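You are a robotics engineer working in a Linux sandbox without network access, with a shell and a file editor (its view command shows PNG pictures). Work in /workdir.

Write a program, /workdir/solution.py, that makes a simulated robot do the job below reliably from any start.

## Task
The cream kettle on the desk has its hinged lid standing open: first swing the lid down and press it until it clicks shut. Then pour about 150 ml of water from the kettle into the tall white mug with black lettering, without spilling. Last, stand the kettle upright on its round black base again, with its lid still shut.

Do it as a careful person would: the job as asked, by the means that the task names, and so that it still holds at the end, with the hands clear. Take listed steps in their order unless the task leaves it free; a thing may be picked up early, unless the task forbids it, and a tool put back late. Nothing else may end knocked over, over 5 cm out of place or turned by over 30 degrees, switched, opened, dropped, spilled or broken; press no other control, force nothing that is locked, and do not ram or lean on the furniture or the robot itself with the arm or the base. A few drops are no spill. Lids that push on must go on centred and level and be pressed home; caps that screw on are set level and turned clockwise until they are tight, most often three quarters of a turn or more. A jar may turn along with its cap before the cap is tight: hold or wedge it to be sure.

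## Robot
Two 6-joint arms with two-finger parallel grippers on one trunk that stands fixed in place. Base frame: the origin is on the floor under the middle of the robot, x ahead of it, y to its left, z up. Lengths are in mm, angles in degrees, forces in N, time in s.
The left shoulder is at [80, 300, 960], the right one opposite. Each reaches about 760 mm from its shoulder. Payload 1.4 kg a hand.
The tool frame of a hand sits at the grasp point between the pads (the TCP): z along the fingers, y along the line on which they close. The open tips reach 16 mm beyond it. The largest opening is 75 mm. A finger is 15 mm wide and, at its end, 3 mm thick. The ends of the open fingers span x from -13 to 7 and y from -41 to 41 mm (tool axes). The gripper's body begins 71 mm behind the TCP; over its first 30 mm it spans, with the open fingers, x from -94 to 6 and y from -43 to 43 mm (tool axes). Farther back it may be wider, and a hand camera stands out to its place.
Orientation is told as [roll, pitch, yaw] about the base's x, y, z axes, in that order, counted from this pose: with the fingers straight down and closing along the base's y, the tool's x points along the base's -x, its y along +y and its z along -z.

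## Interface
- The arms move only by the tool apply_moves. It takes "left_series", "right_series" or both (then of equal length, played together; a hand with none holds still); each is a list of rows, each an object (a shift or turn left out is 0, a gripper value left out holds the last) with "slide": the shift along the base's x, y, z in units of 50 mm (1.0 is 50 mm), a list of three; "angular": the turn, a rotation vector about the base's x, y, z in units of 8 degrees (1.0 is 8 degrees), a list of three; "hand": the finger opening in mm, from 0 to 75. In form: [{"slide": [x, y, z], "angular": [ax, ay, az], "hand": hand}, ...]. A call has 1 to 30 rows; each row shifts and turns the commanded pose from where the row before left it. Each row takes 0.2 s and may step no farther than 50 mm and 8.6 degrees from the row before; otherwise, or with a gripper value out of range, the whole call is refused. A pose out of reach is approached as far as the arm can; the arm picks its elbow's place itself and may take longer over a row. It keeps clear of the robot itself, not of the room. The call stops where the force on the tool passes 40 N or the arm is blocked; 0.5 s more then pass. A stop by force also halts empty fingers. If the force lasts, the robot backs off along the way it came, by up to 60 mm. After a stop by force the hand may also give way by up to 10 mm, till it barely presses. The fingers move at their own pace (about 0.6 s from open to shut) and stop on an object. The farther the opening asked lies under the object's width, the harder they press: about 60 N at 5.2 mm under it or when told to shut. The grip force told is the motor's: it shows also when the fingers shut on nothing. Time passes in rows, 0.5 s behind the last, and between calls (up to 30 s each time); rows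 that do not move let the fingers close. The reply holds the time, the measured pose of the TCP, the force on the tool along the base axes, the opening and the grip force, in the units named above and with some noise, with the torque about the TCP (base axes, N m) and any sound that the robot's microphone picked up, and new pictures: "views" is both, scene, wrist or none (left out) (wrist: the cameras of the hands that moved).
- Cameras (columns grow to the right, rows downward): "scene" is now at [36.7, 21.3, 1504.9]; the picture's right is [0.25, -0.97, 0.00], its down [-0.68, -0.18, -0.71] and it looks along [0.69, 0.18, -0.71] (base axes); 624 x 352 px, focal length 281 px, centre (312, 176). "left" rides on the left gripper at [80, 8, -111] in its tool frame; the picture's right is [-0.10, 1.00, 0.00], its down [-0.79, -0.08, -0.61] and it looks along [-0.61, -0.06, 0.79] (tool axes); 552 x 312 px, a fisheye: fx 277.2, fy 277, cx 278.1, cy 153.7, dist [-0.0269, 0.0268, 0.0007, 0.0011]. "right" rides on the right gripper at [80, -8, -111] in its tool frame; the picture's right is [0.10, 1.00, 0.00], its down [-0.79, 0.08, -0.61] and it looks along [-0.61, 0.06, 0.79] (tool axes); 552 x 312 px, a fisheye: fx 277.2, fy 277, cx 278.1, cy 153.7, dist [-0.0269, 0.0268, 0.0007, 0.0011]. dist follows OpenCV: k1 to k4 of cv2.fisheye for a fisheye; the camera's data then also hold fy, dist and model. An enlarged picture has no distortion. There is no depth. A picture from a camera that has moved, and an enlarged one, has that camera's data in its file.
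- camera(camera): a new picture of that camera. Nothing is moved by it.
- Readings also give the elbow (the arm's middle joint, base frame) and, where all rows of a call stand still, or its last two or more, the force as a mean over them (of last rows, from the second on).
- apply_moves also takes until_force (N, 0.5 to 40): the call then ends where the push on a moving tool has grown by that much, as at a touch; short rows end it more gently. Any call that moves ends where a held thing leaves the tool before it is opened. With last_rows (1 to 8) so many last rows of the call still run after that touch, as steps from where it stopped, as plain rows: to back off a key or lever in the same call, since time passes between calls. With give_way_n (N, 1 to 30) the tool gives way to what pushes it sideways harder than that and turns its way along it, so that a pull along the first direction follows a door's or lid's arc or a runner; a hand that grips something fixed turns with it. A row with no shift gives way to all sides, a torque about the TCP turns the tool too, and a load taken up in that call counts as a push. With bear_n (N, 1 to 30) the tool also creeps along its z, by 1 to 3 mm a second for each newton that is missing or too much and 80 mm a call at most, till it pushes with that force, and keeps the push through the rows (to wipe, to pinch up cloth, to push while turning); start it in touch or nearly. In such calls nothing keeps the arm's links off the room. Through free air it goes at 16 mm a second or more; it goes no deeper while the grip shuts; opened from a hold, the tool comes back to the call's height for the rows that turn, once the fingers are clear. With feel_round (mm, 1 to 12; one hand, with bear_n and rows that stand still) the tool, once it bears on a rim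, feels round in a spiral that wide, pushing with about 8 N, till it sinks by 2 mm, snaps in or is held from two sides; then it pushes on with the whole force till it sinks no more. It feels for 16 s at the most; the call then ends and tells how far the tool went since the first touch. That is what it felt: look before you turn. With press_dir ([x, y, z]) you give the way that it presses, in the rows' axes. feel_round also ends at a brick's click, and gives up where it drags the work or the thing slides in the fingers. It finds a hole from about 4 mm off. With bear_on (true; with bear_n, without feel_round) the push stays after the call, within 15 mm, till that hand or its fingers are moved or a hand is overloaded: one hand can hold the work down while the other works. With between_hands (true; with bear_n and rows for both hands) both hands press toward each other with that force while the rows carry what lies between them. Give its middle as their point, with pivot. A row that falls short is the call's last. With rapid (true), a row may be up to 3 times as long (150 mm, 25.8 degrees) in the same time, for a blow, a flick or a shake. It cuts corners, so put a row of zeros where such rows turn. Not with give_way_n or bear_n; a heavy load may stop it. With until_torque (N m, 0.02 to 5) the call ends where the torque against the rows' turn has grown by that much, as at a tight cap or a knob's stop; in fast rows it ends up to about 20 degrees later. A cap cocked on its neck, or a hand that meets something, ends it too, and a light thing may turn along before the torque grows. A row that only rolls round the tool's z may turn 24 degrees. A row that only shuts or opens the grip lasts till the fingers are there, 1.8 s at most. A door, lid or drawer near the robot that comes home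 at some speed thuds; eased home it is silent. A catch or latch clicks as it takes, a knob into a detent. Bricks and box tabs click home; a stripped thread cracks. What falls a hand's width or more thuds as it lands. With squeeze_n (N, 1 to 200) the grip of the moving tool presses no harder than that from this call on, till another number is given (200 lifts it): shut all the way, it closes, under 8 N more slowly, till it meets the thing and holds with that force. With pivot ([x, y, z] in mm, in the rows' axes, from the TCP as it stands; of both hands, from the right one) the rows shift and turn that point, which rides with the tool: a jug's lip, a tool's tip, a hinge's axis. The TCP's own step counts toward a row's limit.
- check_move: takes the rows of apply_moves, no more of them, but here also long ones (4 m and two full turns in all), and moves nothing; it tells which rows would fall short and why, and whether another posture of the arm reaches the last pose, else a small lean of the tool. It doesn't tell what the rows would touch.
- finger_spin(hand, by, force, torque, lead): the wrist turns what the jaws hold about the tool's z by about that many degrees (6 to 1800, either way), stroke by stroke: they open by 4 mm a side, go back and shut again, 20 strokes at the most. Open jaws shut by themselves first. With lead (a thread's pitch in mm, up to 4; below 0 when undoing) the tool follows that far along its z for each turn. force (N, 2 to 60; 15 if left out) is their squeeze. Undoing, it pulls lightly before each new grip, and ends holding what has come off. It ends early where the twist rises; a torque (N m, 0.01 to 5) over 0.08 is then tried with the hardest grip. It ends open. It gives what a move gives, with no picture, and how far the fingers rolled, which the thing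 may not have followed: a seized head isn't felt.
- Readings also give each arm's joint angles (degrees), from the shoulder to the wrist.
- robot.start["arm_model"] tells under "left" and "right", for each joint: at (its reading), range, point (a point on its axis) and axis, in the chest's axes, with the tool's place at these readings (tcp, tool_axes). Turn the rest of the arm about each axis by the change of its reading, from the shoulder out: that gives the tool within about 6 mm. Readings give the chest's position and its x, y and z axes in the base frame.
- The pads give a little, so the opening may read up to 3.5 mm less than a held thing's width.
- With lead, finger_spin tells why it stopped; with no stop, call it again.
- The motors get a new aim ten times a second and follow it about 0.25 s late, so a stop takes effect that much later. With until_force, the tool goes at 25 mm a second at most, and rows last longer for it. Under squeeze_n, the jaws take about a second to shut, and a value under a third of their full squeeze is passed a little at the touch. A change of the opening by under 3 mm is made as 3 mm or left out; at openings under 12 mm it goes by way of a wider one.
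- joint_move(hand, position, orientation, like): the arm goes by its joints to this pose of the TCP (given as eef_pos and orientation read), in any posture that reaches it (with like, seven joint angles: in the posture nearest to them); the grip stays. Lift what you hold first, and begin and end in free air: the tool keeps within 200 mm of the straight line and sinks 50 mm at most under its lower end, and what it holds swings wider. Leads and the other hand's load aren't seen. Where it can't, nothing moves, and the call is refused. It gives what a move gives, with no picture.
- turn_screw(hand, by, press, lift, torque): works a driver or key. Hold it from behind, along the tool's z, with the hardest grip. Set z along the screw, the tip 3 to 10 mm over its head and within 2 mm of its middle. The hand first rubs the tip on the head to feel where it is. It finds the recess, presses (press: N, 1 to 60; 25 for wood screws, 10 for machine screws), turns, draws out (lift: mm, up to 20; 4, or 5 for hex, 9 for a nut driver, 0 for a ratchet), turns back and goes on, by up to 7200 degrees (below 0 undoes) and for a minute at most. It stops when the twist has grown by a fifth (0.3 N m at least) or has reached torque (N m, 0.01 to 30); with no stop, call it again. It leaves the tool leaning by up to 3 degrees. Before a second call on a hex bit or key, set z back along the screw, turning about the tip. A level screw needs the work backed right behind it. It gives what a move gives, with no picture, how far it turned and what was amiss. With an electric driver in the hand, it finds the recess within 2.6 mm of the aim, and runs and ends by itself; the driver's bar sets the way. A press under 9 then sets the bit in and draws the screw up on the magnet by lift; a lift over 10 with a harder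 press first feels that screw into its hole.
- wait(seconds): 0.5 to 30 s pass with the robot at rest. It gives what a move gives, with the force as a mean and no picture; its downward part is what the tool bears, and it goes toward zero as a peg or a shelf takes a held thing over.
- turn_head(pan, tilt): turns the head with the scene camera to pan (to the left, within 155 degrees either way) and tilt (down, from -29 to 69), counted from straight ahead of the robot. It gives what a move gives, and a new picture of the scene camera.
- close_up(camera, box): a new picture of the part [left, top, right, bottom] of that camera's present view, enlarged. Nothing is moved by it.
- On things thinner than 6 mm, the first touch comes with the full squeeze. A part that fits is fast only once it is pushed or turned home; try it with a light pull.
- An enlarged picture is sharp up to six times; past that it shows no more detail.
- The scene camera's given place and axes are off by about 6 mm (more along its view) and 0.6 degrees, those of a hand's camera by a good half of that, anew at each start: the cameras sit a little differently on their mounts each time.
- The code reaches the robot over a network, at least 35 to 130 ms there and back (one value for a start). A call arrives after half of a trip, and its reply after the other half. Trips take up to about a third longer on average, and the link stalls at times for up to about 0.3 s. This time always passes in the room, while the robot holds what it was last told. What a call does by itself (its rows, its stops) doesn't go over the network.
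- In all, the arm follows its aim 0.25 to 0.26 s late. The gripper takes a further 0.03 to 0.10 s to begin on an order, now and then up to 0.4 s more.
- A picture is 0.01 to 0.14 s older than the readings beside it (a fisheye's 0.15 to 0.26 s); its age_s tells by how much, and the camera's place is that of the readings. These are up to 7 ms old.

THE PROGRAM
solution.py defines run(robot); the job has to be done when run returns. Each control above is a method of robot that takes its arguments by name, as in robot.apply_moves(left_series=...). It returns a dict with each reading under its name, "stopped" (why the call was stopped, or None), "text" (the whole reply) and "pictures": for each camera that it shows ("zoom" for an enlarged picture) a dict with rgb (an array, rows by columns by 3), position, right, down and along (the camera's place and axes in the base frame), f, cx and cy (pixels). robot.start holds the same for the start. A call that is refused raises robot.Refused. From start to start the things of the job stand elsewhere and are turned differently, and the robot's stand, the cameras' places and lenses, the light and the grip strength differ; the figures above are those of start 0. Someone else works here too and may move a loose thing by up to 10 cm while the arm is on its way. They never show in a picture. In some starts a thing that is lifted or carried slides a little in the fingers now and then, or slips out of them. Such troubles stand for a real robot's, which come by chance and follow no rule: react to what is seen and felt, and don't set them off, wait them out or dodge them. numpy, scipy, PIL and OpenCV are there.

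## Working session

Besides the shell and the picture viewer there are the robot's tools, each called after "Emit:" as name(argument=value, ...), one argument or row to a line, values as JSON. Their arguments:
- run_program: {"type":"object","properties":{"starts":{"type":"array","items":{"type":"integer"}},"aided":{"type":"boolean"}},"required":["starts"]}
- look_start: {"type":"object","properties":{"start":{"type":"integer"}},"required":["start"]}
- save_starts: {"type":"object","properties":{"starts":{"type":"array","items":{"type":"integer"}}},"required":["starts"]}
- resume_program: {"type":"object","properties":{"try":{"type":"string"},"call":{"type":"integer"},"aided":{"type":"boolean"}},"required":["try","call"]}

Start 0 reads:
time_s: 0.0
left_eef_pos: [399.3, 299.3, 885.3]
left_orientation: [0.3, -0.6, -0.6]
left_wrist_force: [-0.5, 0.5, -0.8]
left_wrist_torque: [0.0, -0.01, 0.01]
left_opening: 75.0
left_grasp_force: 0.0
left_joint angles: [0.2, 26.7, 0.0, 93.2, 59.6, 90.2, -0.4]
left_elbow: [199.0, 299.0, 1196.0]
right_eef_pos: [296.5, -246.0, 883.9]
right_orientation: [-0.4, 0.5, 0.3]
right_wrist_force: [0.0, 0.7, -0.3]
right_wrist_torque: [0.01, 0.01, -0.02]
right_opening: 75.0
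right_grasp_force: 0.1
right_joint angles: [11.1, 7.8, 0.0, 118.8, 54.0, 90.3, 10.9]
right_elbow: [115.0, -288.9, 1222.0]
chest position: [-0.0, -0.1, 960.0]
chest axes: [[1.0, 0.0, 0.0], [0.0, 1.0, 0.0], [0.0, 0.0, 1.0]]
head pan, tilt: [14.4, 45.0]
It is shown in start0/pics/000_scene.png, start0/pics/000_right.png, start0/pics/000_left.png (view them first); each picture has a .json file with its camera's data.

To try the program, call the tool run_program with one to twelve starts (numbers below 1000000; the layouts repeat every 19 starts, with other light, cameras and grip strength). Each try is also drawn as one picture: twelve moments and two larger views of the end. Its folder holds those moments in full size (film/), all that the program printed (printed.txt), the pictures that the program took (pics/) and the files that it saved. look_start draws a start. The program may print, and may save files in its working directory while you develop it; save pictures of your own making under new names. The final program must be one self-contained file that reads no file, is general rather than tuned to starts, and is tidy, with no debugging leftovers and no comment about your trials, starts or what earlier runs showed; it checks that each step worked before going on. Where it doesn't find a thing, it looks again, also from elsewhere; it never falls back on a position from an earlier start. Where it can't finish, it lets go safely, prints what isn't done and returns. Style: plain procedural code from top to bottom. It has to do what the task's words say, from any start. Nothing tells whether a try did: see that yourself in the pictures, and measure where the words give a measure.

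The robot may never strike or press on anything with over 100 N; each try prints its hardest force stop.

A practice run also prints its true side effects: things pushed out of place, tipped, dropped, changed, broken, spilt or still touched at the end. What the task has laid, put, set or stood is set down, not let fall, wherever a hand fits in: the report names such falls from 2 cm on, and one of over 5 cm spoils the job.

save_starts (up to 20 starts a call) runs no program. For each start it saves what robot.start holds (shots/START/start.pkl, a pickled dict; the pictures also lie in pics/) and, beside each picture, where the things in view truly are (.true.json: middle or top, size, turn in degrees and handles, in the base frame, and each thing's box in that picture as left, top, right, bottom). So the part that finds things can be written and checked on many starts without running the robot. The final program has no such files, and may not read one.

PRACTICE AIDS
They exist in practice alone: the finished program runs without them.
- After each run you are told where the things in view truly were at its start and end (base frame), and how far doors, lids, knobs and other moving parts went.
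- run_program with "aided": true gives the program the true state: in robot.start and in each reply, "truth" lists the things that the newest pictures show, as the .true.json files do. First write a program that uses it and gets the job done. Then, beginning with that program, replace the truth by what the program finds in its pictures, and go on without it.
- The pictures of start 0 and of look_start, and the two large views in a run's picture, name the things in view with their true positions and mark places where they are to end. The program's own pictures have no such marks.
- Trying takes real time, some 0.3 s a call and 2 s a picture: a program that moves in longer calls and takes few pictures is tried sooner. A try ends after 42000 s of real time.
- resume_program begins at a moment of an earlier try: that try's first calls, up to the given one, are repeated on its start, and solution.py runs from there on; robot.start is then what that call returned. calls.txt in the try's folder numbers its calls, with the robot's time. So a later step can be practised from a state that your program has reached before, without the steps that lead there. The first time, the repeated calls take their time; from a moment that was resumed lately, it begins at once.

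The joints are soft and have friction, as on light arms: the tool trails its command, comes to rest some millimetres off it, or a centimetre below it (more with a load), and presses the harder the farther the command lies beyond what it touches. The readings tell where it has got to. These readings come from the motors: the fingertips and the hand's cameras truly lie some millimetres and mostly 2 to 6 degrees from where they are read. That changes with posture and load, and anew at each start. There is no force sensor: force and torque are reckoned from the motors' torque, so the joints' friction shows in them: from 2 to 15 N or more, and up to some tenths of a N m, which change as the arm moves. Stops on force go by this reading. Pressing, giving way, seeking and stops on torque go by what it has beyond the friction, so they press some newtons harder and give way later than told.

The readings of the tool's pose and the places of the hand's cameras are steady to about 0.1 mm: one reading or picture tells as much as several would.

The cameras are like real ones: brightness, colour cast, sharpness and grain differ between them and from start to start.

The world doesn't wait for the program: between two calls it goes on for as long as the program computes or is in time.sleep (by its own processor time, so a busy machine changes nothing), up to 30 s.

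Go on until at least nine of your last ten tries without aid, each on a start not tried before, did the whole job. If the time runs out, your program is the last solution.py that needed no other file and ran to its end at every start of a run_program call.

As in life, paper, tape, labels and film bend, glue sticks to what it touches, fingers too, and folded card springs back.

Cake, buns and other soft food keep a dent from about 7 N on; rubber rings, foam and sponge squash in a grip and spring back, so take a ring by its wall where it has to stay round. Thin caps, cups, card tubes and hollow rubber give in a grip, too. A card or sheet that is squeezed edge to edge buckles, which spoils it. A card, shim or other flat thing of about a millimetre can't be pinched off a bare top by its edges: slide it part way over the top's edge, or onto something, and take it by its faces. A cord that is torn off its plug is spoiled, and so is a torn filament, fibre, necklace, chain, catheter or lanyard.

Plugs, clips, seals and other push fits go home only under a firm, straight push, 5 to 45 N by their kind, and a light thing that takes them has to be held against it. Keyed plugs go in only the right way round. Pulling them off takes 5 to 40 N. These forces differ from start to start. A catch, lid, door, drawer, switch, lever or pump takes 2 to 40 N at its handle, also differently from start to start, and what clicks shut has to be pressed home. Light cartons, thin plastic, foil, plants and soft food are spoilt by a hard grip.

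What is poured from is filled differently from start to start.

```bash
cd /workdir; ls -laR . | head -50; cat start0/pics/*.json; nproc; python3 -c "import cv2, scipy, numpy; print(cv2.__version__, scipy.__version__, numpy.__version__)"; pip list 2>/dev/null | head -80
```

```text
.:
total 16
drwxr-xr-x  4 agent agent 4096 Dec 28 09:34 .
drwxr-xr-x 22 root  root  4096 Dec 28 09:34 ..
drwxr-xr-x  2 agent agent 4096 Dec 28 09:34 pics
drwxr-xr-x  3 agent agent 4096 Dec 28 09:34 start0

./pics:
total 8
drwxr-xr-x 2 agent agent 4096 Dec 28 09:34 .
drwxr-xr-x 4 agent agent 4096 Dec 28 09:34 ..

./start0:
total 12
drwxr-xr-x 3 agent agent 4096 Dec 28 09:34 .
drwxr-xr-x 4 agent agent 4096 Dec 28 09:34 ..
drwxr-xr-x 2 agent agent 4096 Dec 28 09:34 pics

./start0/pics:
total 896
drwxr-xr-x 2 agent agent   4096 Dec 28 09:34 .
drwxr-xr-x 3 agent agent   4096 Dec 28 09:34 ..
-rw-r--r-- 1 agent agent    271 Jan  1  1970 000_left.json
-rw-r--r-- 1 agent agent 239159 Jan  1  1970 000_left.png
-rw-r--r-- 1 agent agent    272 Jan  1  1970 000_right.json
-rw-r--r-- 1 agent agent 250989 Jan  1  1970 000_right.png
-rw-r--r-- 1 agent agent    194 Jan  1  1970 000_scene.json
-rw-r--r-- 1 agent agent 399044 Jan  1  1970 000_scene.png
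{"position": [318.1, 307.8, 995.5], "right": [0.1059, 0.9944, 0.0051], "down": [0.7788, -0.0862, 0.6212], "along": [0.6182, -0.0618, -0.7837], "f": 277.2, "cx": 278.1, "cy": 153.7, "fy": 277.0, "dist": [-0.0269, 0.0268, 0.0007, 0.0011], "model": "fisheye", "age_s": 0.25}{"position": [217.0, -253.8, 995.8], "right": [-0.1041, 0.9945, -0.0074], "down": [0.7914, 0.0873, 0.6051], "along": [0.6025, 0.057, -0.7961], "f": 277.2, "cx": 278.1, "cy": 153.7, "fy": 277.0, "dist": [-0.0269, 0.0268, 0.0007, 0.0011], "model": "fisheye", "age_s": 0.201}{"position": [36.7, 21.3, 1504.9], "right": [0.2495, -0.9684, 0.0], "down": [-0.6844, -0.1764, -0.7075], "along": [0.6851, 0.1765, -0.7068], "f": 280.6, "cx": 312.0, "cy": 176.0, "age_s": 0.022}2
4.12.0 1.16.1 2.3.5
```

View /workdir/start0/pics/000_scene.png

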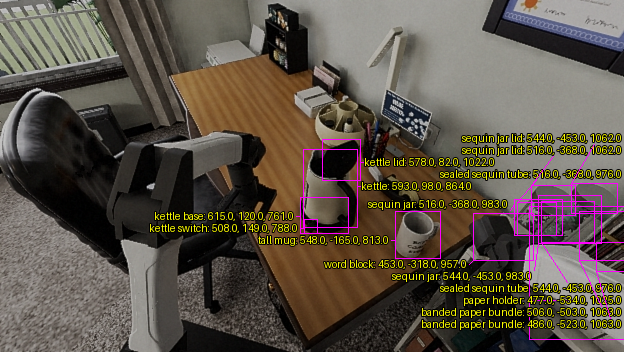

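View /workdir/start0/pics/000_right.png

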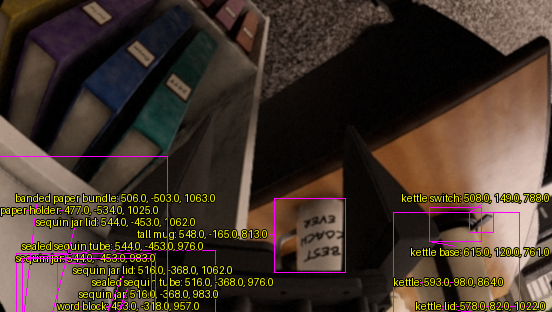

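View /workdir/start0/pics/000_left.png

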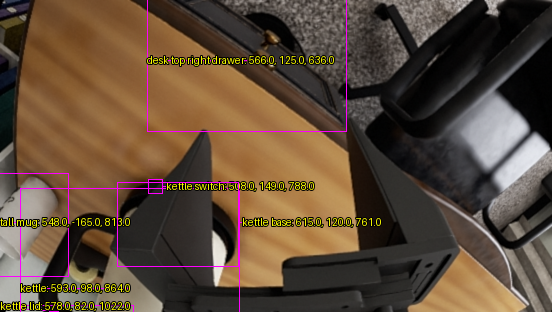

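Emit:
save_starts(
  starts=[0,1,2,3,4,5,6,7,8,9,10,11,12,13,14,15,16,17,18],
)

```text
shots/0: start.pkl, pics/000_scene.true.json, pics/000_right.true.json, pics/000_left.true.json
shots/1: start.pkl, pics/000_scene.true.json, pics/000_right.true.json, pics/000_left.true.json
shots/2: start.pkl, pics/000_scene.true.json, pics/000_right.true.json, pics/000_left.true.json
shots/3: start.pkl, pics/000_scene.true.json, pics/000_right.true.json, pics/000_left.true.json
shots/4: start.pkl, pics/000_scene.true.json, pics/000_right.true.json, pics/000_left.true.json
shots/5: start.pkl, pics/000_scene.true.json, pics/000_right.true.json, pics/000_left.true.json
shots/6: start.pkl, pics/000_scene.true.json, pics/000_right.true.json, pics/000_left.true.json
shots/7: start.pkl, pics/000_scene.true.json, pics/000_right.true.json, pics/000_left.true.json
shots/8: start.pkl, pics/000_scene.true.json, pics/000_right.true.json, pics/000_left.true.json
shots/9: start.pkl, pics/000_scene.true.json, pics/000_right.true.json, pics/000_left.true.json
shots/10: start.pkl, pics/000_scene.true.json, pics/000_right.true.json, pics/000_left.true.json
shots/11: start.pkl, pics/000_scene.true.json, pics/000_right.true.json, pics/000_left.true.json
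shots/12: start.pkl, pics/000_scene.true.json, pics/000_right.true.json, pics/000_left.true.json
shots/13: start.pkl, pics/000_scene.true.json, pics/000_right.true.json, pics/000_left.true.json
shots/14: start.pkl, pics/000_scene.true.json, pics/000_right.true.json, pics/000_left.true.json
shots/15: start.pkl, pics/000_scene.true.json, pics/000_right.true.json, pics/000_left.true.json
shots/16: start.pkl, pics/000_scene.true.json, pics/000_right.true.json, pics/000_left.true.json
shots/17: start.pkl, pics/000_scene.true.json, pics/000_right.true.json, pics/000_left.true.json
shots/18: start.pkl, pics/000_scene.true.json, pics/000_right.true.json, pics/000_left.true.json
```

```bash
cd /workdir; ls shots/0 shots/0/pics; cat shots/0/pics/000_scene.true.json; echo; python3 -c "
import pickle
s=pickle.load(open('shots/0/start.pkl','rb'))
for k,v in s.items():
    if k=='pictures':
        for c,p in v.items(): print(c,{a:(b if a!='rgb' else b.shape) for a,b in p.items()})
    else: print(k,':',v)
"
```

```text
shots/0:
pics
start.pkl

shots/0/pics:
000_left.json
000_left.png
000_left.true.json
000_right.json
000_right.png
000_right.true.json
000_scene.json
000_scene.png
000_scene.true.json
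{"time_s": 0.0, "things": [{"name": "kettle lid", "centre": [578.0, 82.0, 1022.0], "handles": [[563.0, 68.0, 1042.0]], "moves": "turns", "axis": [0.71, -0.71, 0.0], "pivot": [572.0, 77.0, 965.0], "now": 81.7, "shut_open": [0.0, 82.0], "box": [322, 139, 360, 180]}, {"name": "kettle", "centre": [593.0, 98.0, 864.0], "size": [219.0, 156.0, 196.0], "yaw": -135.0, "tilt": 0, "foot_top_z": [766.0, 962.0], "handles": [[527.0, 32.0, 879.0]], "box": [303, 149, 357, 227]}, {"name": "tall mug", "centre": [548.0, -165.0, 813.0], "size": [119.0, 80.0, 125.0], "yaw": -65.0, "tilt": 0, "foot_top_z": [750.0, 875.0], "handles": [[570.0, -213.0, 821.0]], "box": [395, 211, 440, 258]}, {"name": "word block", "centre": [453.0, -318.0, 957.0], "size": [104.0, 36.0, 115.0], "yaw": -135.0, "tilt": 0, "foot_top_z": [900.0, 1015.0], "box": [473, 213, 533, 260]}, {"name": "kettle switch", "centre": [508.0, 149.0, 788.0], "handles": [[503.0, 151.0, 792.0]], "moves": "turns", "axis": [-0.26, -0.97, 0.0], "pivot": [545.0, 139.0, 788.0], "now": 0.0, "shut_open": [0.0, 14.0], "box": [304, 219, 317, 233]}, {"name": "sequin jar", "centre": [516.0, -368.0, 983.0], "size": [60.0, 60.0, 167.0], "yaw": -135.0, "tilt": 0, "foot_top_z": [900.0, 1067.0], "box": [514, 199, 562, 235]}, {"name": "sealed sequin tube", "centre": [516.0, -368.0, 976.0], "size": [50.0, 50.0, 145.0], "yaw": -135.0, "tilt": 0, "foot_top_z": [904.0, 1049.0], "box": [517, 202, 556, 235]}, {"name": "kettle base", "centre": [615.0, 120.0, 761.0], "size": [179.0, 179.0, 23.0], "yaw": -135.0, "tilt": 0, "foot_top_z": [750.0, 773.0], "box": [300, 197, 348, 233]}, {"name": "sequin jar lid", "centre": [516.0, -368.0, 1062.0], "size": [68.0, 68.0, 17.0], "yaw": -135.0, "tilt": 0, "foot_top_z": [1054.0, 1071.0], "box": [531, 185, 575, 215]}, {"name":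 "sequin jar", "centre": [544.0, -453.0, 983.0], "size": [60.0, 60.0, 167.0], "yaw": -135.0, "tilt": 0, "foot_top_z": [900.0, 1067.0], "box": [538, 195, 601, 243]}, {"name": "sealed sequin tube", "centre": [544.0, -453.0, 976.0], "size": [50.0, 50.0, 145.0], "yaw": -135.0, "tilt": 0, "foot_top_z": [904.0, 1049.0], "box": [541, 201, 594, 242]}, {"name": "desk top right drawer", "centre": [566.0, 125.0, 636.0], "handles": [[417.0, 274.0, 654.0]], "moves": "slides", "axis": [-0.71, 0.71, 0.0], "now": 0.0, "shut_open": [0.0, 330.0]}, {"name": "sequin jar lid", "centre": [544.0, -453.0, 1062.0], "size": [68.0, 68.0, 17.0], "yaw": -135.0, "tilt": 0, "foot_top_z": [1054.0, 1071.0], "box": [571, 183, 617, 213]}, {"name": "paper holder", "centre": [477.0, -534.0, 1025.0], "size": [120.0, 330.0, 250.0], "yaw": -135.0, "tilt": 0, "foot_top_z": [900.0, 1150.0], "box": [529, 206, 624, 339]}, {"name": "banded paper bundle", "centre": [506.0, -503.0, 1063.0], "size": [25.0, 312.0, 320.0], "yaw": -135.0, "tilt": 0, "foot_top_z": [903.0, 1223.0], "box": [579, 211, 624, 260]}, {"name": "banded paper bundle", "centre": [486.0, -523.0, 1063.0], "size": [25.0, 312.0, 320.0], "yaw": -135.0, "tilt": 0, "foot_top_z": [903.0, 1223.0], "box": [596, 242, 624, 271]}]}
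stopped : None
text : time_s: 0.0
left_eef_pos: [399.3, 299.3, 885.3]
left_orientation: [0.3, -0.6, -0.6]
left_wrist_force: [-0.5, 0.5, -0.8]
left_wrist_torque: [0.0, -0.01, 0.01]
left_opening: 75.0
left_grasp_force: 0.0
left_joint angles: [0.2, 26.7, 0.0, 93.2, 59.6, 90.2, -0.4]
left_elbow: [199.0, 299.0, 1196.0]
right_eef_pos: [296.5, -246.0, 883.9]
right_orientation: [-0.4, 0.5, 0.3]
right_wrist_force: [0.0, 0.7, -0.3]
right_wrist_torque: [0.01, 0.01, -0.02]
right_opening: 75.0
right_grasp_force: 0.1
right_joint angles: [11.1, 7.8, 0.0, 118.8, 54.0, 90.3, 10.9]
right_elbow: [115.0, -288.9, 1222.0]
chest position: [-0.0, -0.1, 960.0]
chest axes: [[1.0, 0.0, 0.0], [0.0, 1.0, 0.0], [0.0, 0.0, 1.0]]
head pan, tilt: [14.4, 45.0]
time_s : 0.0
left_eef_pos : [399.3, 299.3, 885.3]
left_orientation : [0.3, -0.6, -0.6]
left_wrist_force : [-0.5, 0.5, -0.8]
left_wrist_torque : [0.0, -0.01, 0.01]
left_opening : 75.0
left_grasp_force : 0.0
left_joint angles : [0.2, 26.7, 0.0, 93.2, 59.6, 90.2, -0.4]
left_elbow : [199.0, 299.0, 1196.0]
right_eef_pos : [296.5, -246.0, 883.9]
right_orientation : [-0.4, 0.5, 0.3]
right_wrist_force : [0.0, 0.7, -0.3]
right_wrist_torque : [0.01, 0.01, -0.02]
right_opening : 75.0
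right_grasp_force : 0.1
right_joint angles : [11.1, 7.8, 0.0, 118.8, 54.0, 90.3, 10.9]
right_elbow : [115.0, -288.9, 1222.0]
chest position : [-0.0, -0.1, 960.0]
chest axes : [[1.0, 0.0, 0.0], [0.0, 1.0, 0.0], [0.0, 0.0, 1.0]]
head pan, tilt : [14.4, 45.0]
scene {'position': array([  36.7,   21.3, 1504.9]), 'right': array([ 0.2495, -0.9684,  0.    ]), 'down': array([-0.6844, -0.1764, -0.7075]), 'along': array([ 0.6851,  0.1765, -0.7068]), 'f': 280.6, 'cx': 312.0, 'cy': 176.0, 'age_s': 0.022, 'rgb': (352, 624, 3)}
right {'position': array([ 217. , -253.8,  995.8]), 'right': array([-0.1041,  0.9945, -0.0074]), 'down': array([0.7914, 0.0873, 0.6051]), 'along': array([ 0.6025,  0.057 , -0.7961]), 'f': 277.2, 'cx': 278.1, 'cy': 153.7, 'fy': 277.0, 'dist': array([-0.0269,  0.0268,  0.0007,  0.0011]), 'model': 'fisheye', 'age_s': 0.201, 'rgb': (312, 552, 3)}
left {'position': array([318.1, 307.8, 995.5]), 'right': array([0.1059, 0.9944, 0.0051]), 'down': array([ 0.7788, -0.0862,  0.6212]), 'along': array([ 0.6182, -0.0618, -0.7837]), 'f': 277.2, 'cx': 278.1, 'cy': 153.7, 'fy': 277.0, 'dist': array([-0.0269,  0.0268,  0.0007,  0.0011]), 'model': 'fisheye', 'age_s': 0.25, 'rgb': (312, 552, 3)}
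arm_model : {'left': {'at': [0.24, 26.68, 0.0, 93.15, 59.56, 90.25, -0.35], 'range': [[-148.0, 173.0], [-88.0, 118.0], [0.0, 0.0], [2.0, 175.0], [-88.0, 88.0], [2.0, 178.0], [-118.0, 118.0]], 'point': [[60.0, 300.0, -40.9], [80.0, 299.9, 0.0], [80.0, 299.9, 0.0], [198.5, 299.4, 235.9], [440.9, 298.4, 166.1], [481.2, 298.2, 92.5], [442.1, 298.6, 56.8]], 'axis': [[0.0, 0.0, -1.0], [0.0042, 1.0, 0.0], [0.0, 0.0, 0.0], [0.0042, 1.0, 0.0], [0.0042, 1.0, 0.0], [0.9999, -0.0042, 0.0106], [-0.0106, -0.0043, 0.9999]], 'slides': [False, False, False, False, False, False, False], 'tcp': [399.5, 299.6, -74.7], 'tool_axes': [[-0.9999, 0.0104, -0.0105], [0.0103, 0.9999, 0.0044], [0.0106, 0.0043, -0.9999]]}, 'right': {'at': [11.12, 7.79, 0.0, 118.78, 54.05, 90.34, 10.85], 'range': [[-148.0, 173.0], [-88.0, 118.0], [0.0, 0.0], [2.0, 175.0], [-88.0, 88.0], [2.0, 178.0], [-118.0, 118.0]], 'point': [[60.0, -300.0, -40.9], [79.6, -296.1, 0.0], [79.6, -296.1, 0.0], [114.7, -289.2, 261.6], [342.9, -244.3, 163.8], [380.9, -236.9, 89.3], [341.8, -244.8, 54.5]], 'axis': [[0.0, 0.0, 1.0], [-0.1929, 0.9812, 0.0], [0.0, 0.0, 0.0], [-0.1929, 0.9812, 0.0], [-0.1929, 0.9812, 0.0], [-0.9812, -0.1929, 0.0108], [-0.0095, -0.0078, -0.9999]], 'slides': [False, False, False, False, False, False, False], 'tcp': [296.5, -246.0, -76.1], 'tool_axes': [[-0.9999, -0.0047, 0.0095], [-0.0048, 1.0, -0.0078], [-0.0095, -0.0078, -0.9999]]}}
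```

```bash
cd /workdir; mkdir -p tools v; python3 - <<'E'
import pickle, json, numpy as np, cv2
ims=[]
for i in range(19):
    s=pickle.load(open(f'shots/{i}/start.pkl','rb'))
    T={}
    for c in ['scene','left','right']:
        for t in json.load(open(f'shots/{i}/pics/000_{c}.true.json'))['things']:
            T.setdefault(t['name'],t)
    print(i, s['head pan, tilt'], s['pictures']['scene']['position'], s['pictures']['scene']['f'], s['left_eef_pos'], s['right_eef_pos'])
    for n in ['kettle','kettle lid','kettle base','kettle switch','tall mug']:
        t=T.get(n)
        if t: print('    ',n,{k:v for k,v in t.items() if k not in('name','box','moves')})
    print('    others',[n for n in T if n not in ['kettle','kettle lid','kettle base','kettle switch','tall mug']])
    im=s['pictures']['scene']['rgb'][:,:,::-1].copy()
    cv2.putText(im,str(i),(5,25),0,0.9,(0,255,255),2)
    ims.append(im)
ims.append(np.zeros_like(ims[0]))
for k in range(0,20,6):
    g=ims[k:k+6]
    while len(g)<6: g.append(np.zeros_like(ims[0]))
    cv2.imwrite(f'v/sheet{k//6}.png',np.vstack([np.hstack(g[j:j+2]) for j in range(0,6,2)]))
E
```

```text
0 [14.4, 45.0] [  36.7   21.3 1504.9] 280.6 [399.3, 299.3, 885.3] [296.5, -246.0, 883.9]
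     kettle {'centre': [593.0, 98.0, 864.0], 'size': [219.0, 156.0, 196.0], 'yaw': -135.0, 'tilt': 0, 'foot_top_z': [766.0, 962.0], 'handles': [[527.0, 32.0, 879.0]]}
     kettle lid {'centre': [578.0, 82.0, 1022.0], 'handles': [[563.0, 68.0, 1042.0]], 'axis': [0.71, -0.71, 0.0], 'pivot': [572.0, 77.0, 965.0], 'now': 81.7, 'shut_open': [0.0, 82.0]}
     kettle base {'centre': [615.0, 120.0, 761.0], 'size': [179.0, 179.0, 23.0], 'yaw': -135.0, 'tilt': 0, 'foot_top_z': [750.0, 773.0]}
     kettle switch {'centre': [508.0, 149.0, 788.0], 'handles': [[503.0, 151.0, 792.0]], 'axis': [-0.26, -0.97, 0.0], 'pivot': [545.0, 139.0, 788.0], 'now': 0.0, 'shut_open': [0.0, 14.0]}
     tall mug {'centre': [548.0, -165.0, 813.0], 'size': [119.0, 80.0, 125.0], 'yaw': -65.0, 'tilt': 0, 'foot_top_z': [750.0, 875.0], 'handles': [[570.0, -213.0, 821.0]]}
    others ['word block', 'sequin jar', 'sealed sequin tube', 'sequin jar lid', 'desk top right drawer', 'paper holder', 'banded paper bundle']
1 [-17.3, 53.1] [  28.   -23.  1493.4] 254.1 [398.3, 297.6, 885.8] [307.3, -299.0, 884.6]
     kettle {'centre': [628.0, 63.0, 864.0], 'size': [219.0, 156.0, 196.0], 'yaw': -135.0, 'tilt': 0, 'foot_top_z': [766.0, 962.0], 'handles': [[562.0, -4.0, 879.0]]}
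     kettle lid {'centre': [613.0, 47.0, 1022.0], 'handles': [[598.0, 32.0, 1042.0]], 'axis': [0.71, -0.71, 0.0], 'pivot': [607.0, 41.0, 965.0], 'now': 81.7, 'shut_open': [0.0, 82.0]}
     kettle base {'centre': [651.0, 85.0, 761.0], 'size': [179.0, 179.0, 23.0], 'yaw': -135.0, 'tilt': 0, 'foot_top_z': [750.0, 773.0]}
     kettle switch {'centre': [543.0, 114.0, 788.0], 'handles': [[538.0, 115.0, 792.0]], 'axis': [-0.26, -0.97, 0.0], 'pivot': [581.0, 104.0, 788.0], 'now': 0.0, 'shut_open': [0.0, 14.0]}
     tall mug {'centre': [574.0, -197.0, 813.0], 'size': [119.0, 80.0, 125.0], 'yaw': -119.0, 'tilt': 0, 'foot_top_z': [750.0, 875.0], 'handles': [[548.0, -243.0, 821.0]]}
    others ['word block', 'sequin jar', 'sealed sequin tube', 'sequin jar lid', 'paper holder', 'banded paper bundle', 'desk top right drawer']
2 [-18.8, 38.7] [  39.6  -29.1 1514.5] 233.4 [398.1, 297.4, 885.5] [308.7, -300.4, 884.9]
     kettle {'centre': [628.0, 63.0, 864.0], 'size': [219.0, 156.0, 196.0], 'yaw': -135.0, 'tilt': 0, 'foot_top_z': [766.0, 962.0], 'handles': [[562.0, -4.0, 879.0]]}
     kettle lid {'centre': [613.0, 47.0, 1022.0], 'handles': [[598.0, 32.0, 1042.0]], 'axis': [0.71, -0.71, 0.0], 'pivot': [607.0, 41.0, 965.0], 'now': 81.7, 'shut_open': [0.0, 82.0]}
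     kettle base {'centre': [651.0, 85.0, 761.0], 'size': [179.0, 179.0, 23.0], 'yaw': -135.0, 'tilt': 0, 'foot_top_z': [750.0, 773.0]}
     kettle switch {'centre': [543.0, 114.0, 788.0], 'handles': [[538.0, 115.0, 792.0]], 'axis': [-0.26, -0.97, 0.0], 'pivot': [581.0, 104.0, 788.0], 'now': 0.0, 'shut_open': [0.0, 14.0]}
     tall mug {'centre': [522.0, -141.0, 813.0], 'size': [119.0, 80.0, 125.0], 'yaw': -148.0, 'tilt': 0, 'foot_top_z': [750.0, 875.0], 'handles': [[478.0, -168.0, 821.0]]}
    others ['word block', 'sequin jar', 'sealed sequin tube', 'sequin jar lid', 'paper holder', 'banded paper bundle', 'desk top right drawer']
3 [-11.0, 47.8] [  35.4  -15.8 1500.9] 255.4 [397.2, 297.5, 884.5] [299.3, -244.3, 884.0]
     kettle {'centre': [593.0, 98.0, 864.0], 'size': [219.0, 156.0, 196.0], 'yaw': -135.0, 'tilt': 0, 'foot_top_z': [766.0, 962.0], 'handles': [[527.0, 32.0, 879.0]]}
     kettle lid {'centre': [578.0, 82.0, 1022.0], 'handles': [[563.0, 68.0, 1042.0]], 'axis': [0.71, -0.71, 0.0], 'pivot': [572.0, 77.0, 965.0], 'now': 81.7, 'shut_open': [0.0, 82.0]}
     kettle base {'centre': [615.0, 120.0, 761.0], 'size': [179.0, 179.0, 23.0], 'yaw': -135.0, 'tilt': 0, 'foot_top_z': [750.0, 773.0]}
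     kettle switch {'centre': [508.0, 149.0, 788.0], 'handles': [[503.0, 151.0, 792.0]], 'axis': [-0.26, -0.97, 0.0], 'pivot': [545.0, 139.0, 788.0], 'now': 0.0, 'shut_open': [0.0, 14.0]}
     tall mug {'centre': [553.0, -166.0, 813.0], 'size': [119.0, 80.0, 125.0], 'yaw': -15.0, 'tilt': 0, 'foot_top_z': [750.0, 875.0], 'handles': [[603.0, -180.0, 821.0]]}
    others ['word block', 'sequin jar', 'sealed sequin tube', 'sequin jar lid', 'desk top right drawer', 'paper holder', 'banded paper bundle']
4 [-1.9, 44.9] [  39.5   -2.8 1505. ] 256.2 [398.4, 301.1, 885.6] [306.8, -302.3, 884.5]
     kettle {'centre': [628.0, 63.0, 864.0], 'size': [219.0, 156.0, 196.0], 'yaw': -135.0, 'tilt': 0, 'foot_top_z': [766.0, 962.0], 'handles': [[562.0, -4.0, 879.0]]}
     kettle lid {'centre': [613.0, 47.0, 1022.0], 'handles': [[598.0, 32.0, 1042.0]], 'axis': [0.71, -0.71, 0.0], 'pivot': [607.0, 41.0, 965.0], 'now': 81.7, 'shut_open': [0.0, 82.0]}
     kettle base {'centre': [651.0, 85.0, 761.0], 'size': [179.0, 179.0, 23.0], 'yaw': -135.0, 'tilt': 0, 'foot_top_z': [750.0, 773.0]}
     kettle switch {'centre': [543.0, 114.0, 788.0], 'handles': [[538.0, 115.0, 792.0]], 'axis': [-0.26, -0.97, 0.0], 'pivot': [581.0, 104.0, 788.0], 'now': 0.0, 'shut_open': [0.0, 14.0]}
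     tall mug {'centre': [481.0, -127.0, 813.0], 'size': [119.0, 80.0, 125.0], 'yaw': 164.0, 'tilt': 0, 'foot_top_z': [750.0, 875.0], 'handles': [[430.0, -113.0, 821.0]]}
    others ['word block', 'sequin jar', 'sealed sequin tube', 'sequin jar lid', 'paper holder', 'banded paper bundle']
5 [21.8, 45.6] [  32.8   31.6 1504.1] 227.2 [395.8, 299.7, 886.6] [300.2, -246.2, 884.3]
     kettle {'centre': [593.0, 98.0, 864.0], 'size': [219.0, 156.0, 196.0], 'yaw': -135.0, 'tilt': 0, 'foot_top_z': [766.0, 962.0], 'handles': [[527.0, 32.0, 879.0]]}
     kettle lid {'centre': [578.0, 82.0, 1022.0], 'handles': [[563.0, 68.0, 1042.0]], 'axis': [0.71, -0.71, 0.0], 'pivot': [572.0, 77.0, 965.0], 'now': 81.7, 'shut_open': [0.0, 82.0]}
     kettle base {'centre': [615.0, 120.0, 761.0], 'size': [179.0, 179.0, 23.0], 'yaw': -135.0, 'tilt': 0, 'foot_top_z': [750.0, 773.0]}
     kettle switch {'centre': [508.0, 149.0, 788.0], 'handles': [[503.0, 151.0, 792.0]], 'axis': [-0.26, -0.97, 0.0], 'pivot': [545.0, 139.0, 788.0], 'now': 0.0, 'shut_open': [0.0, 14.0]}
     tall mug {'centre': [466.0, -39.0, 813.0], 'size': [119.0, 80.0, 125.0], 'yaw': 111.0, 'tilt': 0, 'foot_top_z': [750.0, 875.0], 'handles': [[447.0, 10.0, 821.0]]}
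    others ['word block', 'sequin jar', 'sealed sequin tube', 'sequin jar lid', 'desk top right drawer', 'paper holder', 'banded paper bundle']
6 [4.1, 41.1] [  42.5    6.3 1510.8] 252.0 [398.0, 302.6, 886.0] [300.6, -246.0, 884.6]
     kettle {'centre': [628.0, 133.0, 864.0], 'size': [219.0, 156.0, 196.0], 'yaw': -135.0, 'tilt': 0, 'foot_top_z': [766.0, 962.0], 'handles': [[562.0, 67.0, 879.0]]}
     kettle lid {'centre': [613.0, 118.0, 1022.0], 'handles': [[598.0, 103.0, 1042.0]], 'axis': [0.71, -0.71, 0.0], 'pivot': [607.0, 112.0, 965.0], 'now': 81.7, 'shut_open': [0.0, 82.0]}
     kettle base {'centre': [651.0, 156.0, 761.0], 'size': [179.0, 179.0, 23.0], 'yaw': -135.0, 'tilt': 0, 'foot_top_z': [750.0, 773.0]}
     kettle switch {'centre': [543.0, 185.0, 788.0], 'handles': [[538.0, 186.0, 792.0]], 'axis': [-0.26, -0.97, 0.0], 'pivot': [581.0, 174.0, 788.0], 'now': 0.0, 'shut_open': [0.0, 14.0]}
     tall mug {'centre': [518.0, -55.0, 813.0], 'size': [119.0, 80.0, 125.0], 'yaw': 79.0, 'tilt': 0, 'foot_top_z': [750.0, 875.0], 'handles': [[527.0, -3.0, 821.0]]}
    others ['word block', 'sequin jar', 'sealed sequin tube', 'sequin jar lid', 'desk top right drawer', 'paper holder', 'banded paper bundle']
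7 [18.8, 47.2] [  33.1   27.  1501.7] 237.1 [397.8, 297.4, 886.0] [300.4, -243.6, 884.8]
     kettle {'centre': [593.0, 98.0, 864.0], 'size': [219.0, 156.0, 196.0], 'yaw': -135.0, 'tilt': 0, 'foot_top_z': [766.0, 962.0], 'handles': [[527.0, 32.0, 879.0]]}
     kettle lid {'centre': [578.0, 82.0, 1022.0], 'handles': [[563.0, 68.0, 1042.0]], 'axis': [0.71, -0.71, 0.0], 'pivot': [572.0, 77.0, 965.0], 'now': 81.7, 'shut_open': [0.0, 82.0]}
     kettle base {'centre': [615.0, 120.0, 761.0], 'size': [179.0, 179.0, 23.0], 'yaw': -135.0, 'tilt': 0, 'foot_top_z': [750.0, 773.0]}
     kettle switch {'centre': [508.0, 149.0, 788.0], 'handles': [[503.0, 151.0, 792.0]], 'axis': [-0.26, -0.97, 0.0], 'pivot': [545.0, 139.0, 788.0], 'now': 0.0, 'shut_open': [0.0, 14.0]}
     tall mug {'centre': [496.0, -89.0, 813.0], 'size': [119.0, 80.0, 125.0], 'yaw': 134.0, 'tilt': 0, 'foot_top_z': [750.0, 875.0], 'handles': [[459.0, -51.0, 821.0]]}
    others ['word block', 'sequin jar', 'sealed sequin tube', 'sequin jar lid', 'desk top right drawer', 'paper holder', 'banded paper bundle']
8 [12.8, 52.5] [  30.2   17.4 1494.2] 219.7 [398.1, 299.0, 885.5] [299.8, -243.9, 884.7]
     kettle {'centre': [593.0, 98.0, 864.0], 'size': [219.0, 156.0, 196.0], 'yaw': -135.0, 'tilt': 0, 'foot_top_z': [766.0, 962.0], 'handles': [[527.0, 32.0, 879.0]]}
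     kettle lid {'centre': [578.0, 82.0, 1022.0], 'handles': [[563.0, 68.0, 1042.0]], 'axis': [0.71, -0.71, 0.0], 'pivot': [572.0, 77.0, 965.0], 'now': 81.7, 'shut_open': [0.0, 82.0]}
     kettle base {'centre': [615.0, 120.0, 761.0], 'size': [179.0, 179.0, 23.0], 'yaw': -135.0, 'tilt': 0, 'foot_top_z': [750.0, 773.0]}
     kettle switch {'centre': [508.0, 149.0, 788.0], 'handles': [[503.0, 151.0, 792.0]], 'axis': [-0.26, -0.97, 0.0], 'pivot': [545.0, 139.0, 788.0], 'now': 0.0, 'shut_open': [0.0, 14.0]}
     tall mug {'centre': [462.0, -81.0, 813.0], 'size': [119.0, 80.0, 125.0], 'yaw': 163.0, 'tilt': 0, 'foot_top_z': [750.0, 875.0], 'handles': [[412.0, -65.0, 821.0]]}
    others ['word block', 'sequin jar', 'sealed sequin tube', 'sequin jar lid', 'desk top right drawer', 'paper holder', 'banded paper bundle']
9 [-7.2, 42.7] [  40.7  -10.9 1508.4] 229.0 [399.4, 299.6, 886.0] [306.8, -297.6, 884.8]
     kettle {'centre': [628.0, 63.0, 864.0], 'size': [219.0, 156.0, 196.0], 'yaw': -135.0, 'tilt': 0, 'foot_top_z': [766.0, 962.0], 'handles': [[562.0, -4.0, 879.0]]}
     kettle lid {'centre': [613.0, 47.0, 1022.0], 'handles': [[598.0, 32.0, 1042.0]], 'axis': [0.71, -0.71, 0.0], 'pivot': [607.0, 41.0, 965.0], 'now': 81.7, 'shut_open': [0.0, 82.0]}
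     kettle base {'centre': [651.0, 85.0, 761.0], 'size': [179.0, 179.0, 23.0], 'yaw': -135.0, 'tilt': 0, 'foot_top_z': [750.0, 773.0]}
     kettle switch {'centre': [543.0, 114.0, 788.0], 'handles': [[538.0, 115.0, 792.0]], 'axis': [-0.26, -0.97, 0.0], 'pivot': [581.0, 104.0, 788.0], 'now': 0.0, 'shut_open': [0.0, 14.0]}
     tall mug {'centre': [492.0, -128.0, 813.0], 'size': [119.0, 80.0, 125.0], 'yaw': 116.0, 'tilt': 0, 'foot_top_z': [750.0, 875.0], 'handles': [[469.0, -81.0, 821.0]]}
    others ['word block', 'sequin jar', 'sealed sequin tube', 'sequin jar lid', 'paper holder', 'banded paper bundle', 'desk top right drawer']
10 [0.1, 49.4] [3.5300e+01 1.0000e-01 1.4984e+03] 252.6 [398.0, 299.3, 885.4] [296.5, -246.9, 884.4]
     kettle {'centre': [593.0, 98.0, 864.0], 'size': [219.0, 156.0, 196.0], 'yaw': -135.0, 'tilt': 0, 'foot_top_z': [766.0, 962.0], 'handles': [[527.0, 32.0, 879.0]]}
     kettle lid {'centre': [578.0, 82.0, 1022.0], 'handles': [[563.0, 68.0, 1042.0]], 'axis': [0.71, -0.71, 0.0], 'pivot': [572.0, 77.0, 965.0], 'now': 81.7, 'shut_open': [0.0, 82.0]}
     kettle base {'centre': [615.0, 120.0, 761.0], 'size': [179.0, 179.0, 23.0], 'yaw': -135.0, 'tilt': 0, 'foot_top_z': [750.0, 773.0]}
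     kettle switch {'centre': [508.0, 149.0, 788.0], 'handles': [[503.0, 151.0, 792.0]], 'axis': [-0.26, -0.97, 0.0], 'pivot': [545.0, 139.0, 788.0], 'now': 0.0, 'shut_open': [0.0, 14.0]}
     tall mug {'centre': [507.0, -167.0, 813.0], 'size': [119.0, 80.0, 125.0], 'yaw': 141.0, 'tilt': 0, 'foot_top_z': [750.0, 875.0], 'handles': [[466.0, -134.0, 821.0]]}
    others ['word block', 'sequin jar', 'sealed sequin tube', 'sequin jar lid', 'desk top right drawer', 'paper holder', 'banded paper bundle']
11 [3.7, 44.6] [  39.6    5.5 1505.5] 209.9 [398.0, 300.0, 884.9] [306.8, -300.6, 884.0]
     kettle {'centre': [664.0, 98.0, 864.0], 'size': [219.0, 156.0, 196.0], 'yaw': -135.0, 'tilt': 0, 'foot_top_z': [766.0, 962.0], 'handles': [[597.0, 32.0, 879.0]]}
     kettle lid {'centre': [649.0, 82.0, 1022.0], 'handles': [[634.0, 68.0, 1042.0]], 'axis': [0.71, -0.71, 0.0], 'pivot': [642.0, 77.0, 965.0], 'now': 81.7, 'shut_open': [0.0, 82.0]}
     kettle base {'centre': [686.0, 120.0, 761.0], 'size': [179.0, 179.0, 23.0], 'yaw': -135.0, 'tilt': 0, 'foot_top_z': [750.0, 773.0]}
     kettle switch {'centre': [578.0, 149.0, 788.0], 'handles': [[574.0, 151.0, 792.0]], 'axis': [-0.26, -0.97, 0.0], 'pivot': [616.0, 139.0, 788.0], 'now': 0.0, 'shut_open': [0.0, 14.0]}
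     tall mug {'centre': [554.0, -165.0, 813.0], 'size': [119.0, 80.0, 125.0], 'yaw': -45.0, 'tilt': 0, 'foot_top_z': [750.0, 875.0], 'handles': [[591.0, -203.0, 821.0]]}
    others ['word block', 'sequin jar', 'sealed sequin tube', 'sequin jar lid', 'paper holder', 'banded paper bundle']
12 [3.2, 46.6] [  37.9    4.6 1502.6] 229.6 [397.6, 298.4, 886.8] [297.2, -247.0, 885.0]
     kettle {'centre': [628.0, 133.0, 864.0], 'size': [219.0, 156.0, 196.0], 'yaw': -135.0, 'tilt': 0, 'foot_top_z': [766.0, 962.0], 'handles': [[562.0, 67.0, 879.0]]}
     kettle lid {'centre': [613.0, 118.0, 1022.0], 'handles': [[598.0, 103.0, 1042.0]], 'axis': [0.71, -0.71, 0.0], 'pivot': [607.0, 112.0, 965.0], 'now': 81.7, 'shut_open': [0.0, 82.0]}
     kettle base {'centre': [651.0, 156.0, 761.0], 'size': [179.0, 179.0, 23.0], 'yaw': -135.0, 'tilt': 0, 'foot_top_z': [750.0, 773.0]}
     kettle switch {'centre': [543.0, 185.0, 788.0], 'handles': [[538.0, 186.0, 792.0]], 'axis': [-0.26, -0.97, 0.0], 'pivot': [581.0, 174.0, 788.0], 'now': 0.0, 'shut_open': [0.0, 14.0]}
     tall mug {'centre': [587.0, -132.0, 813.0], 'size': [119.0, 80.0, 125.0], 'yaw': 129.0, 'tilt': 0, 'foot_top_z': [750.0, 875.0], 'handles': [[554.0, -91.0, 821.0]]}
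    others ['word block', 'sequin jar', 'sealed sequin tube', 'sequin jar lid', 'desk top right drawer', 'paper holder', 'banded paper bundle']
13 [3.0, 53.7] [  30.7    4.1 1492.5] 225.8 [398.3, 299.1, 884.9] [295.4, -245.2, 884.3]
     kettle {'centre': [628.0, 133.0, 864.0], 'size': [219.0, 156.0, 196.0], 'yaw': -135.0, 'tilt': 0, 'foot_top_z': [766.0, 962.0], 'handles': [[562.0, 67.0, 879.0]]}
     kettle lid {'centre': [613.0, 118.0, 1022.0], 'handles': [[598.0, 103.0, 1042.0]], 'axis': [0.71, -0.71, 0.0], 'pivot': [607.0, 112.0, 965.0], 'now': 81.7, 'shut_open': [0.0, 82.0]}
     kettle base {'centre': [651.0, 156.0, 761.0], 'size': [179.0, 179.0, 23.0], 'yaw': -135.0, 'tilt': 0, 'foot_top_z': [750.0, 773.0]}
     kettle switch {'centre': [543.0, 185.0, 788.0], 'handles': [[538.0, 186.0, 792.0]], 'axis': [-0.26, -0.97, 0.0], 'pivot': [581.0, 174.0, 788.0], 'now': 0.0, 'shut_open': [0.0, 14.0]}
     tall mug {'centre': [580.0, -138.0, 813.0], 'size': [119.0, 80.0, 125.0], 'yaw': 176.0, 'tilt': 0, 'foot_top_z': [750.0, 875.0], 'handles': [[528.0, -134.0, 821.0]]}
    others ['word block', 'sequin jar', 'sealed sequin tube', 'sequin jar lid', 'desk top right drawer', 'paper holder', 'banded paper bundle']
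14 [-7.1, 49.5] [  34.7  -10.  1498.4] 261.4 [398.9, 299.7, 885.0] [300.1, -243.8, 884.5]
     kettle {'centre': [628.0, 133.0, 864.0], 'size': [219.0, 156.0, 196.0], 'yaw': -135.0, 'tilt': 0, 'foot_top_z': [766.0, 962.0], 'handles': [[562.0, 67.0, 879.0]]}
     kettle lid {'centre': [613.0, 118.0, 1022.0], 'handles': [[598.0, 103.0, 1042.0]], 'axis': [0.71, -0.71, 0.0], 'pivot': [607.0, 112.0, 965.0], 'now': 81.7, 'shut_open': [0.0, 82.0]}
     kettle base {'centre': [651.0, 156.0, 761.0], 'size': [179.0, 179.0, 23.0], 'yaw': -135.0, 'tilt': 0, 'foot_top_z': [750.0, 773.0]}
     kettle switch {'centre': [543.0, 185.0, 788.0], 'handles': [[538.0, 186.0, 792.0]], 'axis': [-0.26, -0.97, 0.0], 'pivot': [581.0, 174.0, 788.0], 'now': 0.0, 'shut_open': [0.0, 14.0]}
     tall mug {'centre': [514.0, -98.0, 813.0], 'size': [119.0, 80.0, 125.0], 'yaw': 145.0, 'tilt': 0, 'foot_top_z': [750.0, 875.0], 'handles': [[471.0, -68.0, 821.0]]}
    others ['word block', 'sequin jar', 'sealed sequin tube', 'sequin jar lid', 'desk top right drawer', 'paper holder', 'banded paper bundle']
15 [16.4, 42.1] [  38.3   24.8 1509.4] 253.7 [395.3, 301.1, 887.3] [300.1, -245.7, 884.2]
     kettle {'centre': [593.0, 98.0, 864.0], 'size': [219.0, 156.0, 196.0], 'yaw': -135.0, 'tilt': 0, 'foot_top_z': [766.0, 962.0], 'handles': [[527.0, 32.0, 879.0]]}
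     kettle lid {'centre': [578.0, 82.0, 1022.0], 'handles': [[563.0, 68.0, 1042.0]], 'axis': [0.71, -0.71, 0.0], 'pivot': [572.0, 77.0, 965.0], 'now': 81.7, 'shut_open': [0.0, 82.0]}
     kettle base {'centre': [615.0, 120.0, 761.0], 'size': [179.0, 179.0, 23.0], 'yaw': -135.0, 'tilt': 0, 'foot_top_z': [750.0, 773.0]}
     kettle switch {'centre': [508.0, 149.0, 788.0], 'handles': [[503.0, 151.0, 792.0]], 'axis': [-0.26, -0.97, 0.0], 'pivot': [545.0, 139.0, 788.0], 'now': 0.0, 'shut_open': [0.0, 14.0]}
     tall mug {'centre': [531.0, -134.0, 813.0], 'size': [119.0, 80.0, 125.0], 'yaw': 134.0, 'tilt': 0, 'foot_top_z': [750.0, 875.0], 'handles': [[495.0, -97.0, 821.0]]}
    others ['word block', 'sequin jar', 'sealed sequin tube', 'sequin jar lid', 'desk top right drawer', 'paper holder', 'banded paper bundle']
16 [-15.2, 48.1] [  33.6  -21.7 1500.3] 240.1 [398.3, 303.5, 884.9] [484.3, -197.6, 874.3]
     kettle {'centre': [558.0, 133.0, 864.0], 'size': [219.0, 156.0, 196.0], 'yaw': -135.0, 'tilt': 0, 'foot_top_z': [766.0, 962.0], 'handles': [[491.0, 67.0, 879.0]]}
     kettle lid {'centre': [543.0, 118.0, 1022.0], 'handles': [[527.0, 103.0, 1042.0]], 'axis': [0.71, -0.71, 0.0], 'pivot': [536.0, 112.0, 965.0], 'now': 81.7, 'shut_open': [0.0, 82.0]}
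     kettle base {'centre': [580.0, 156.0, 761.0], 'size': [179.0, 179.0, 23.0], 'yaw': -135.0, 'tilt': 0, 'foot_top_z': [750.0, 773.0]}
     kettle switch {'centre': [472.0, 185.0, 788.0], 'handles': [[467.0, 186.0, 792.0]], 'axis': [-0.26, -0.97, 0.0], 'pivot': [510.0, 174.0, 788.0], 'now': 0.0, 'shut_open': [0.0, 14.0]}
     tall mug {'centre': [452.0, -91.0, 813.0], 'size': [119.0, 80.0, 125.0], 'yaw': 172.0, 'tilt': 0, 'foot_top_z': [750.0, 875.0], 'handles': [[400.0, -84.0, 821.0]]}
    others ['word block', 'sequin jar lid', 'sealed sequin tube', 'tape dispenser', 'glass award', 'banded paper bundle', 'paper holder', 'scrapbook album']
17 [2.7, 46.7] [  37.9    3.9 1502.4] 260.2 [397.3, 299.3, 884.6] [299.5, -244.2, 884.1]
     kettle {'centre': [593.0, 98.0, 864.0], 'size': [219.0, 156.0, 196.0], 'yaw': -135.0, 'tilt': 0, 'foot_top_z': [766.0, 962.0], 'handles': [[527.0, 32.0, 879.0]]}
     kettle lid {'centre': [578.0, 82.0, 1022.0], 'handles': [[563.0, 68.0, 1042.0]], 'axis': [0.71, -0.71, 0.0], 'pivot': [572.0, 77.0, 965.0], 'now': 81.7, 'shut_open': [0.0, 82.0]}
     kettle base {'centre': [615.0, 120.0, 761.0], 'size': [179.0, 179.0, 23.0], 'yaw': -135.0, 'tilt': 0, 'foot_top_z': [750.0, 773.0]}
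     kettle switch {'centre': [508.0, 149.0, 788.0], 'handles': [[503.0, 151.0, 792.0]], 'axis': [-0.26, -0.97, 0.0], 'pivot': [545.0, 139.0, 788.0], 'now': 0.0, 'shut_open': [0.0, 14.0]}
     tall mug {'centre': [487.0, -45.0, 813.0], 'size': [119.0, 80.0, 125.0], 'yaw': 133.0, 'tilt': 0, 'foot_top_z': [750.0, 875.0], 'handles': [[452.0, -7.0, 821.0]]}
    others ['word block', 'sequin jar', 'sealed sequin tube', 'sequin jar lid', 'desk top right drawer', 'paper holder', 'banded paper bundle']
18 [4.4, 47.6] [  36.8    6.4 1501.1] 287.1 [397.5, 299.8, 885.3] [299.3, -244.3, 884.1]
     kettle {'centre': [593.0, 169.0, 864.0], 'size': [219.0, 156.0, 196.0], 'yaw': -135.0, 'tilt': 0, 'foot_top_z': [766.0, 962.0], 'handles': [[527.0, 103.0, 879.0]]}
     kettle lid {'centre': [578.0, 153.0, 1022.0], 'handles': [[563.0, 139.0, 1042.0]], 'axis': [0.71, -0.71, 0.0], 'pivot': [572.0, 147.0, 965.0], 'now': 81.7, 'shut_open': [0.0, 82.0]}
     kettle base {'centre': [615.0, 191.0, 761.0], 'size': [179.0, 179.0, 23.0], 'yaw': -135.0, 'tilt': 0, 'foot_top_z': [750.0, 773.0]}
     kettle switch {'centre': [508.0, 220.0, 788.0], 'handles': [[503.0, 221.0, 792.0]], 'axis': [-0.26, -0.97, 0.0], 'pivot': [545.0, 210.0, 788.0], 'now': 0.0, 'shut_open': [0.0, 14.0]}
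     tall mug {'centre': [501.0, -75.0, 813.0], 'size': [119.0, 80.0, 125.0], 'yaw': 42.0, 'tilt': 0, 'foot_top_z': [750.0, 875.0], 'handles': [[540.0, -40.0, 821.0]]}
    others ['word block', 'sequin jar', 'sealed sequin tube', 'sequin jar lid', 'paper holder', 'banded paper bundle']
```

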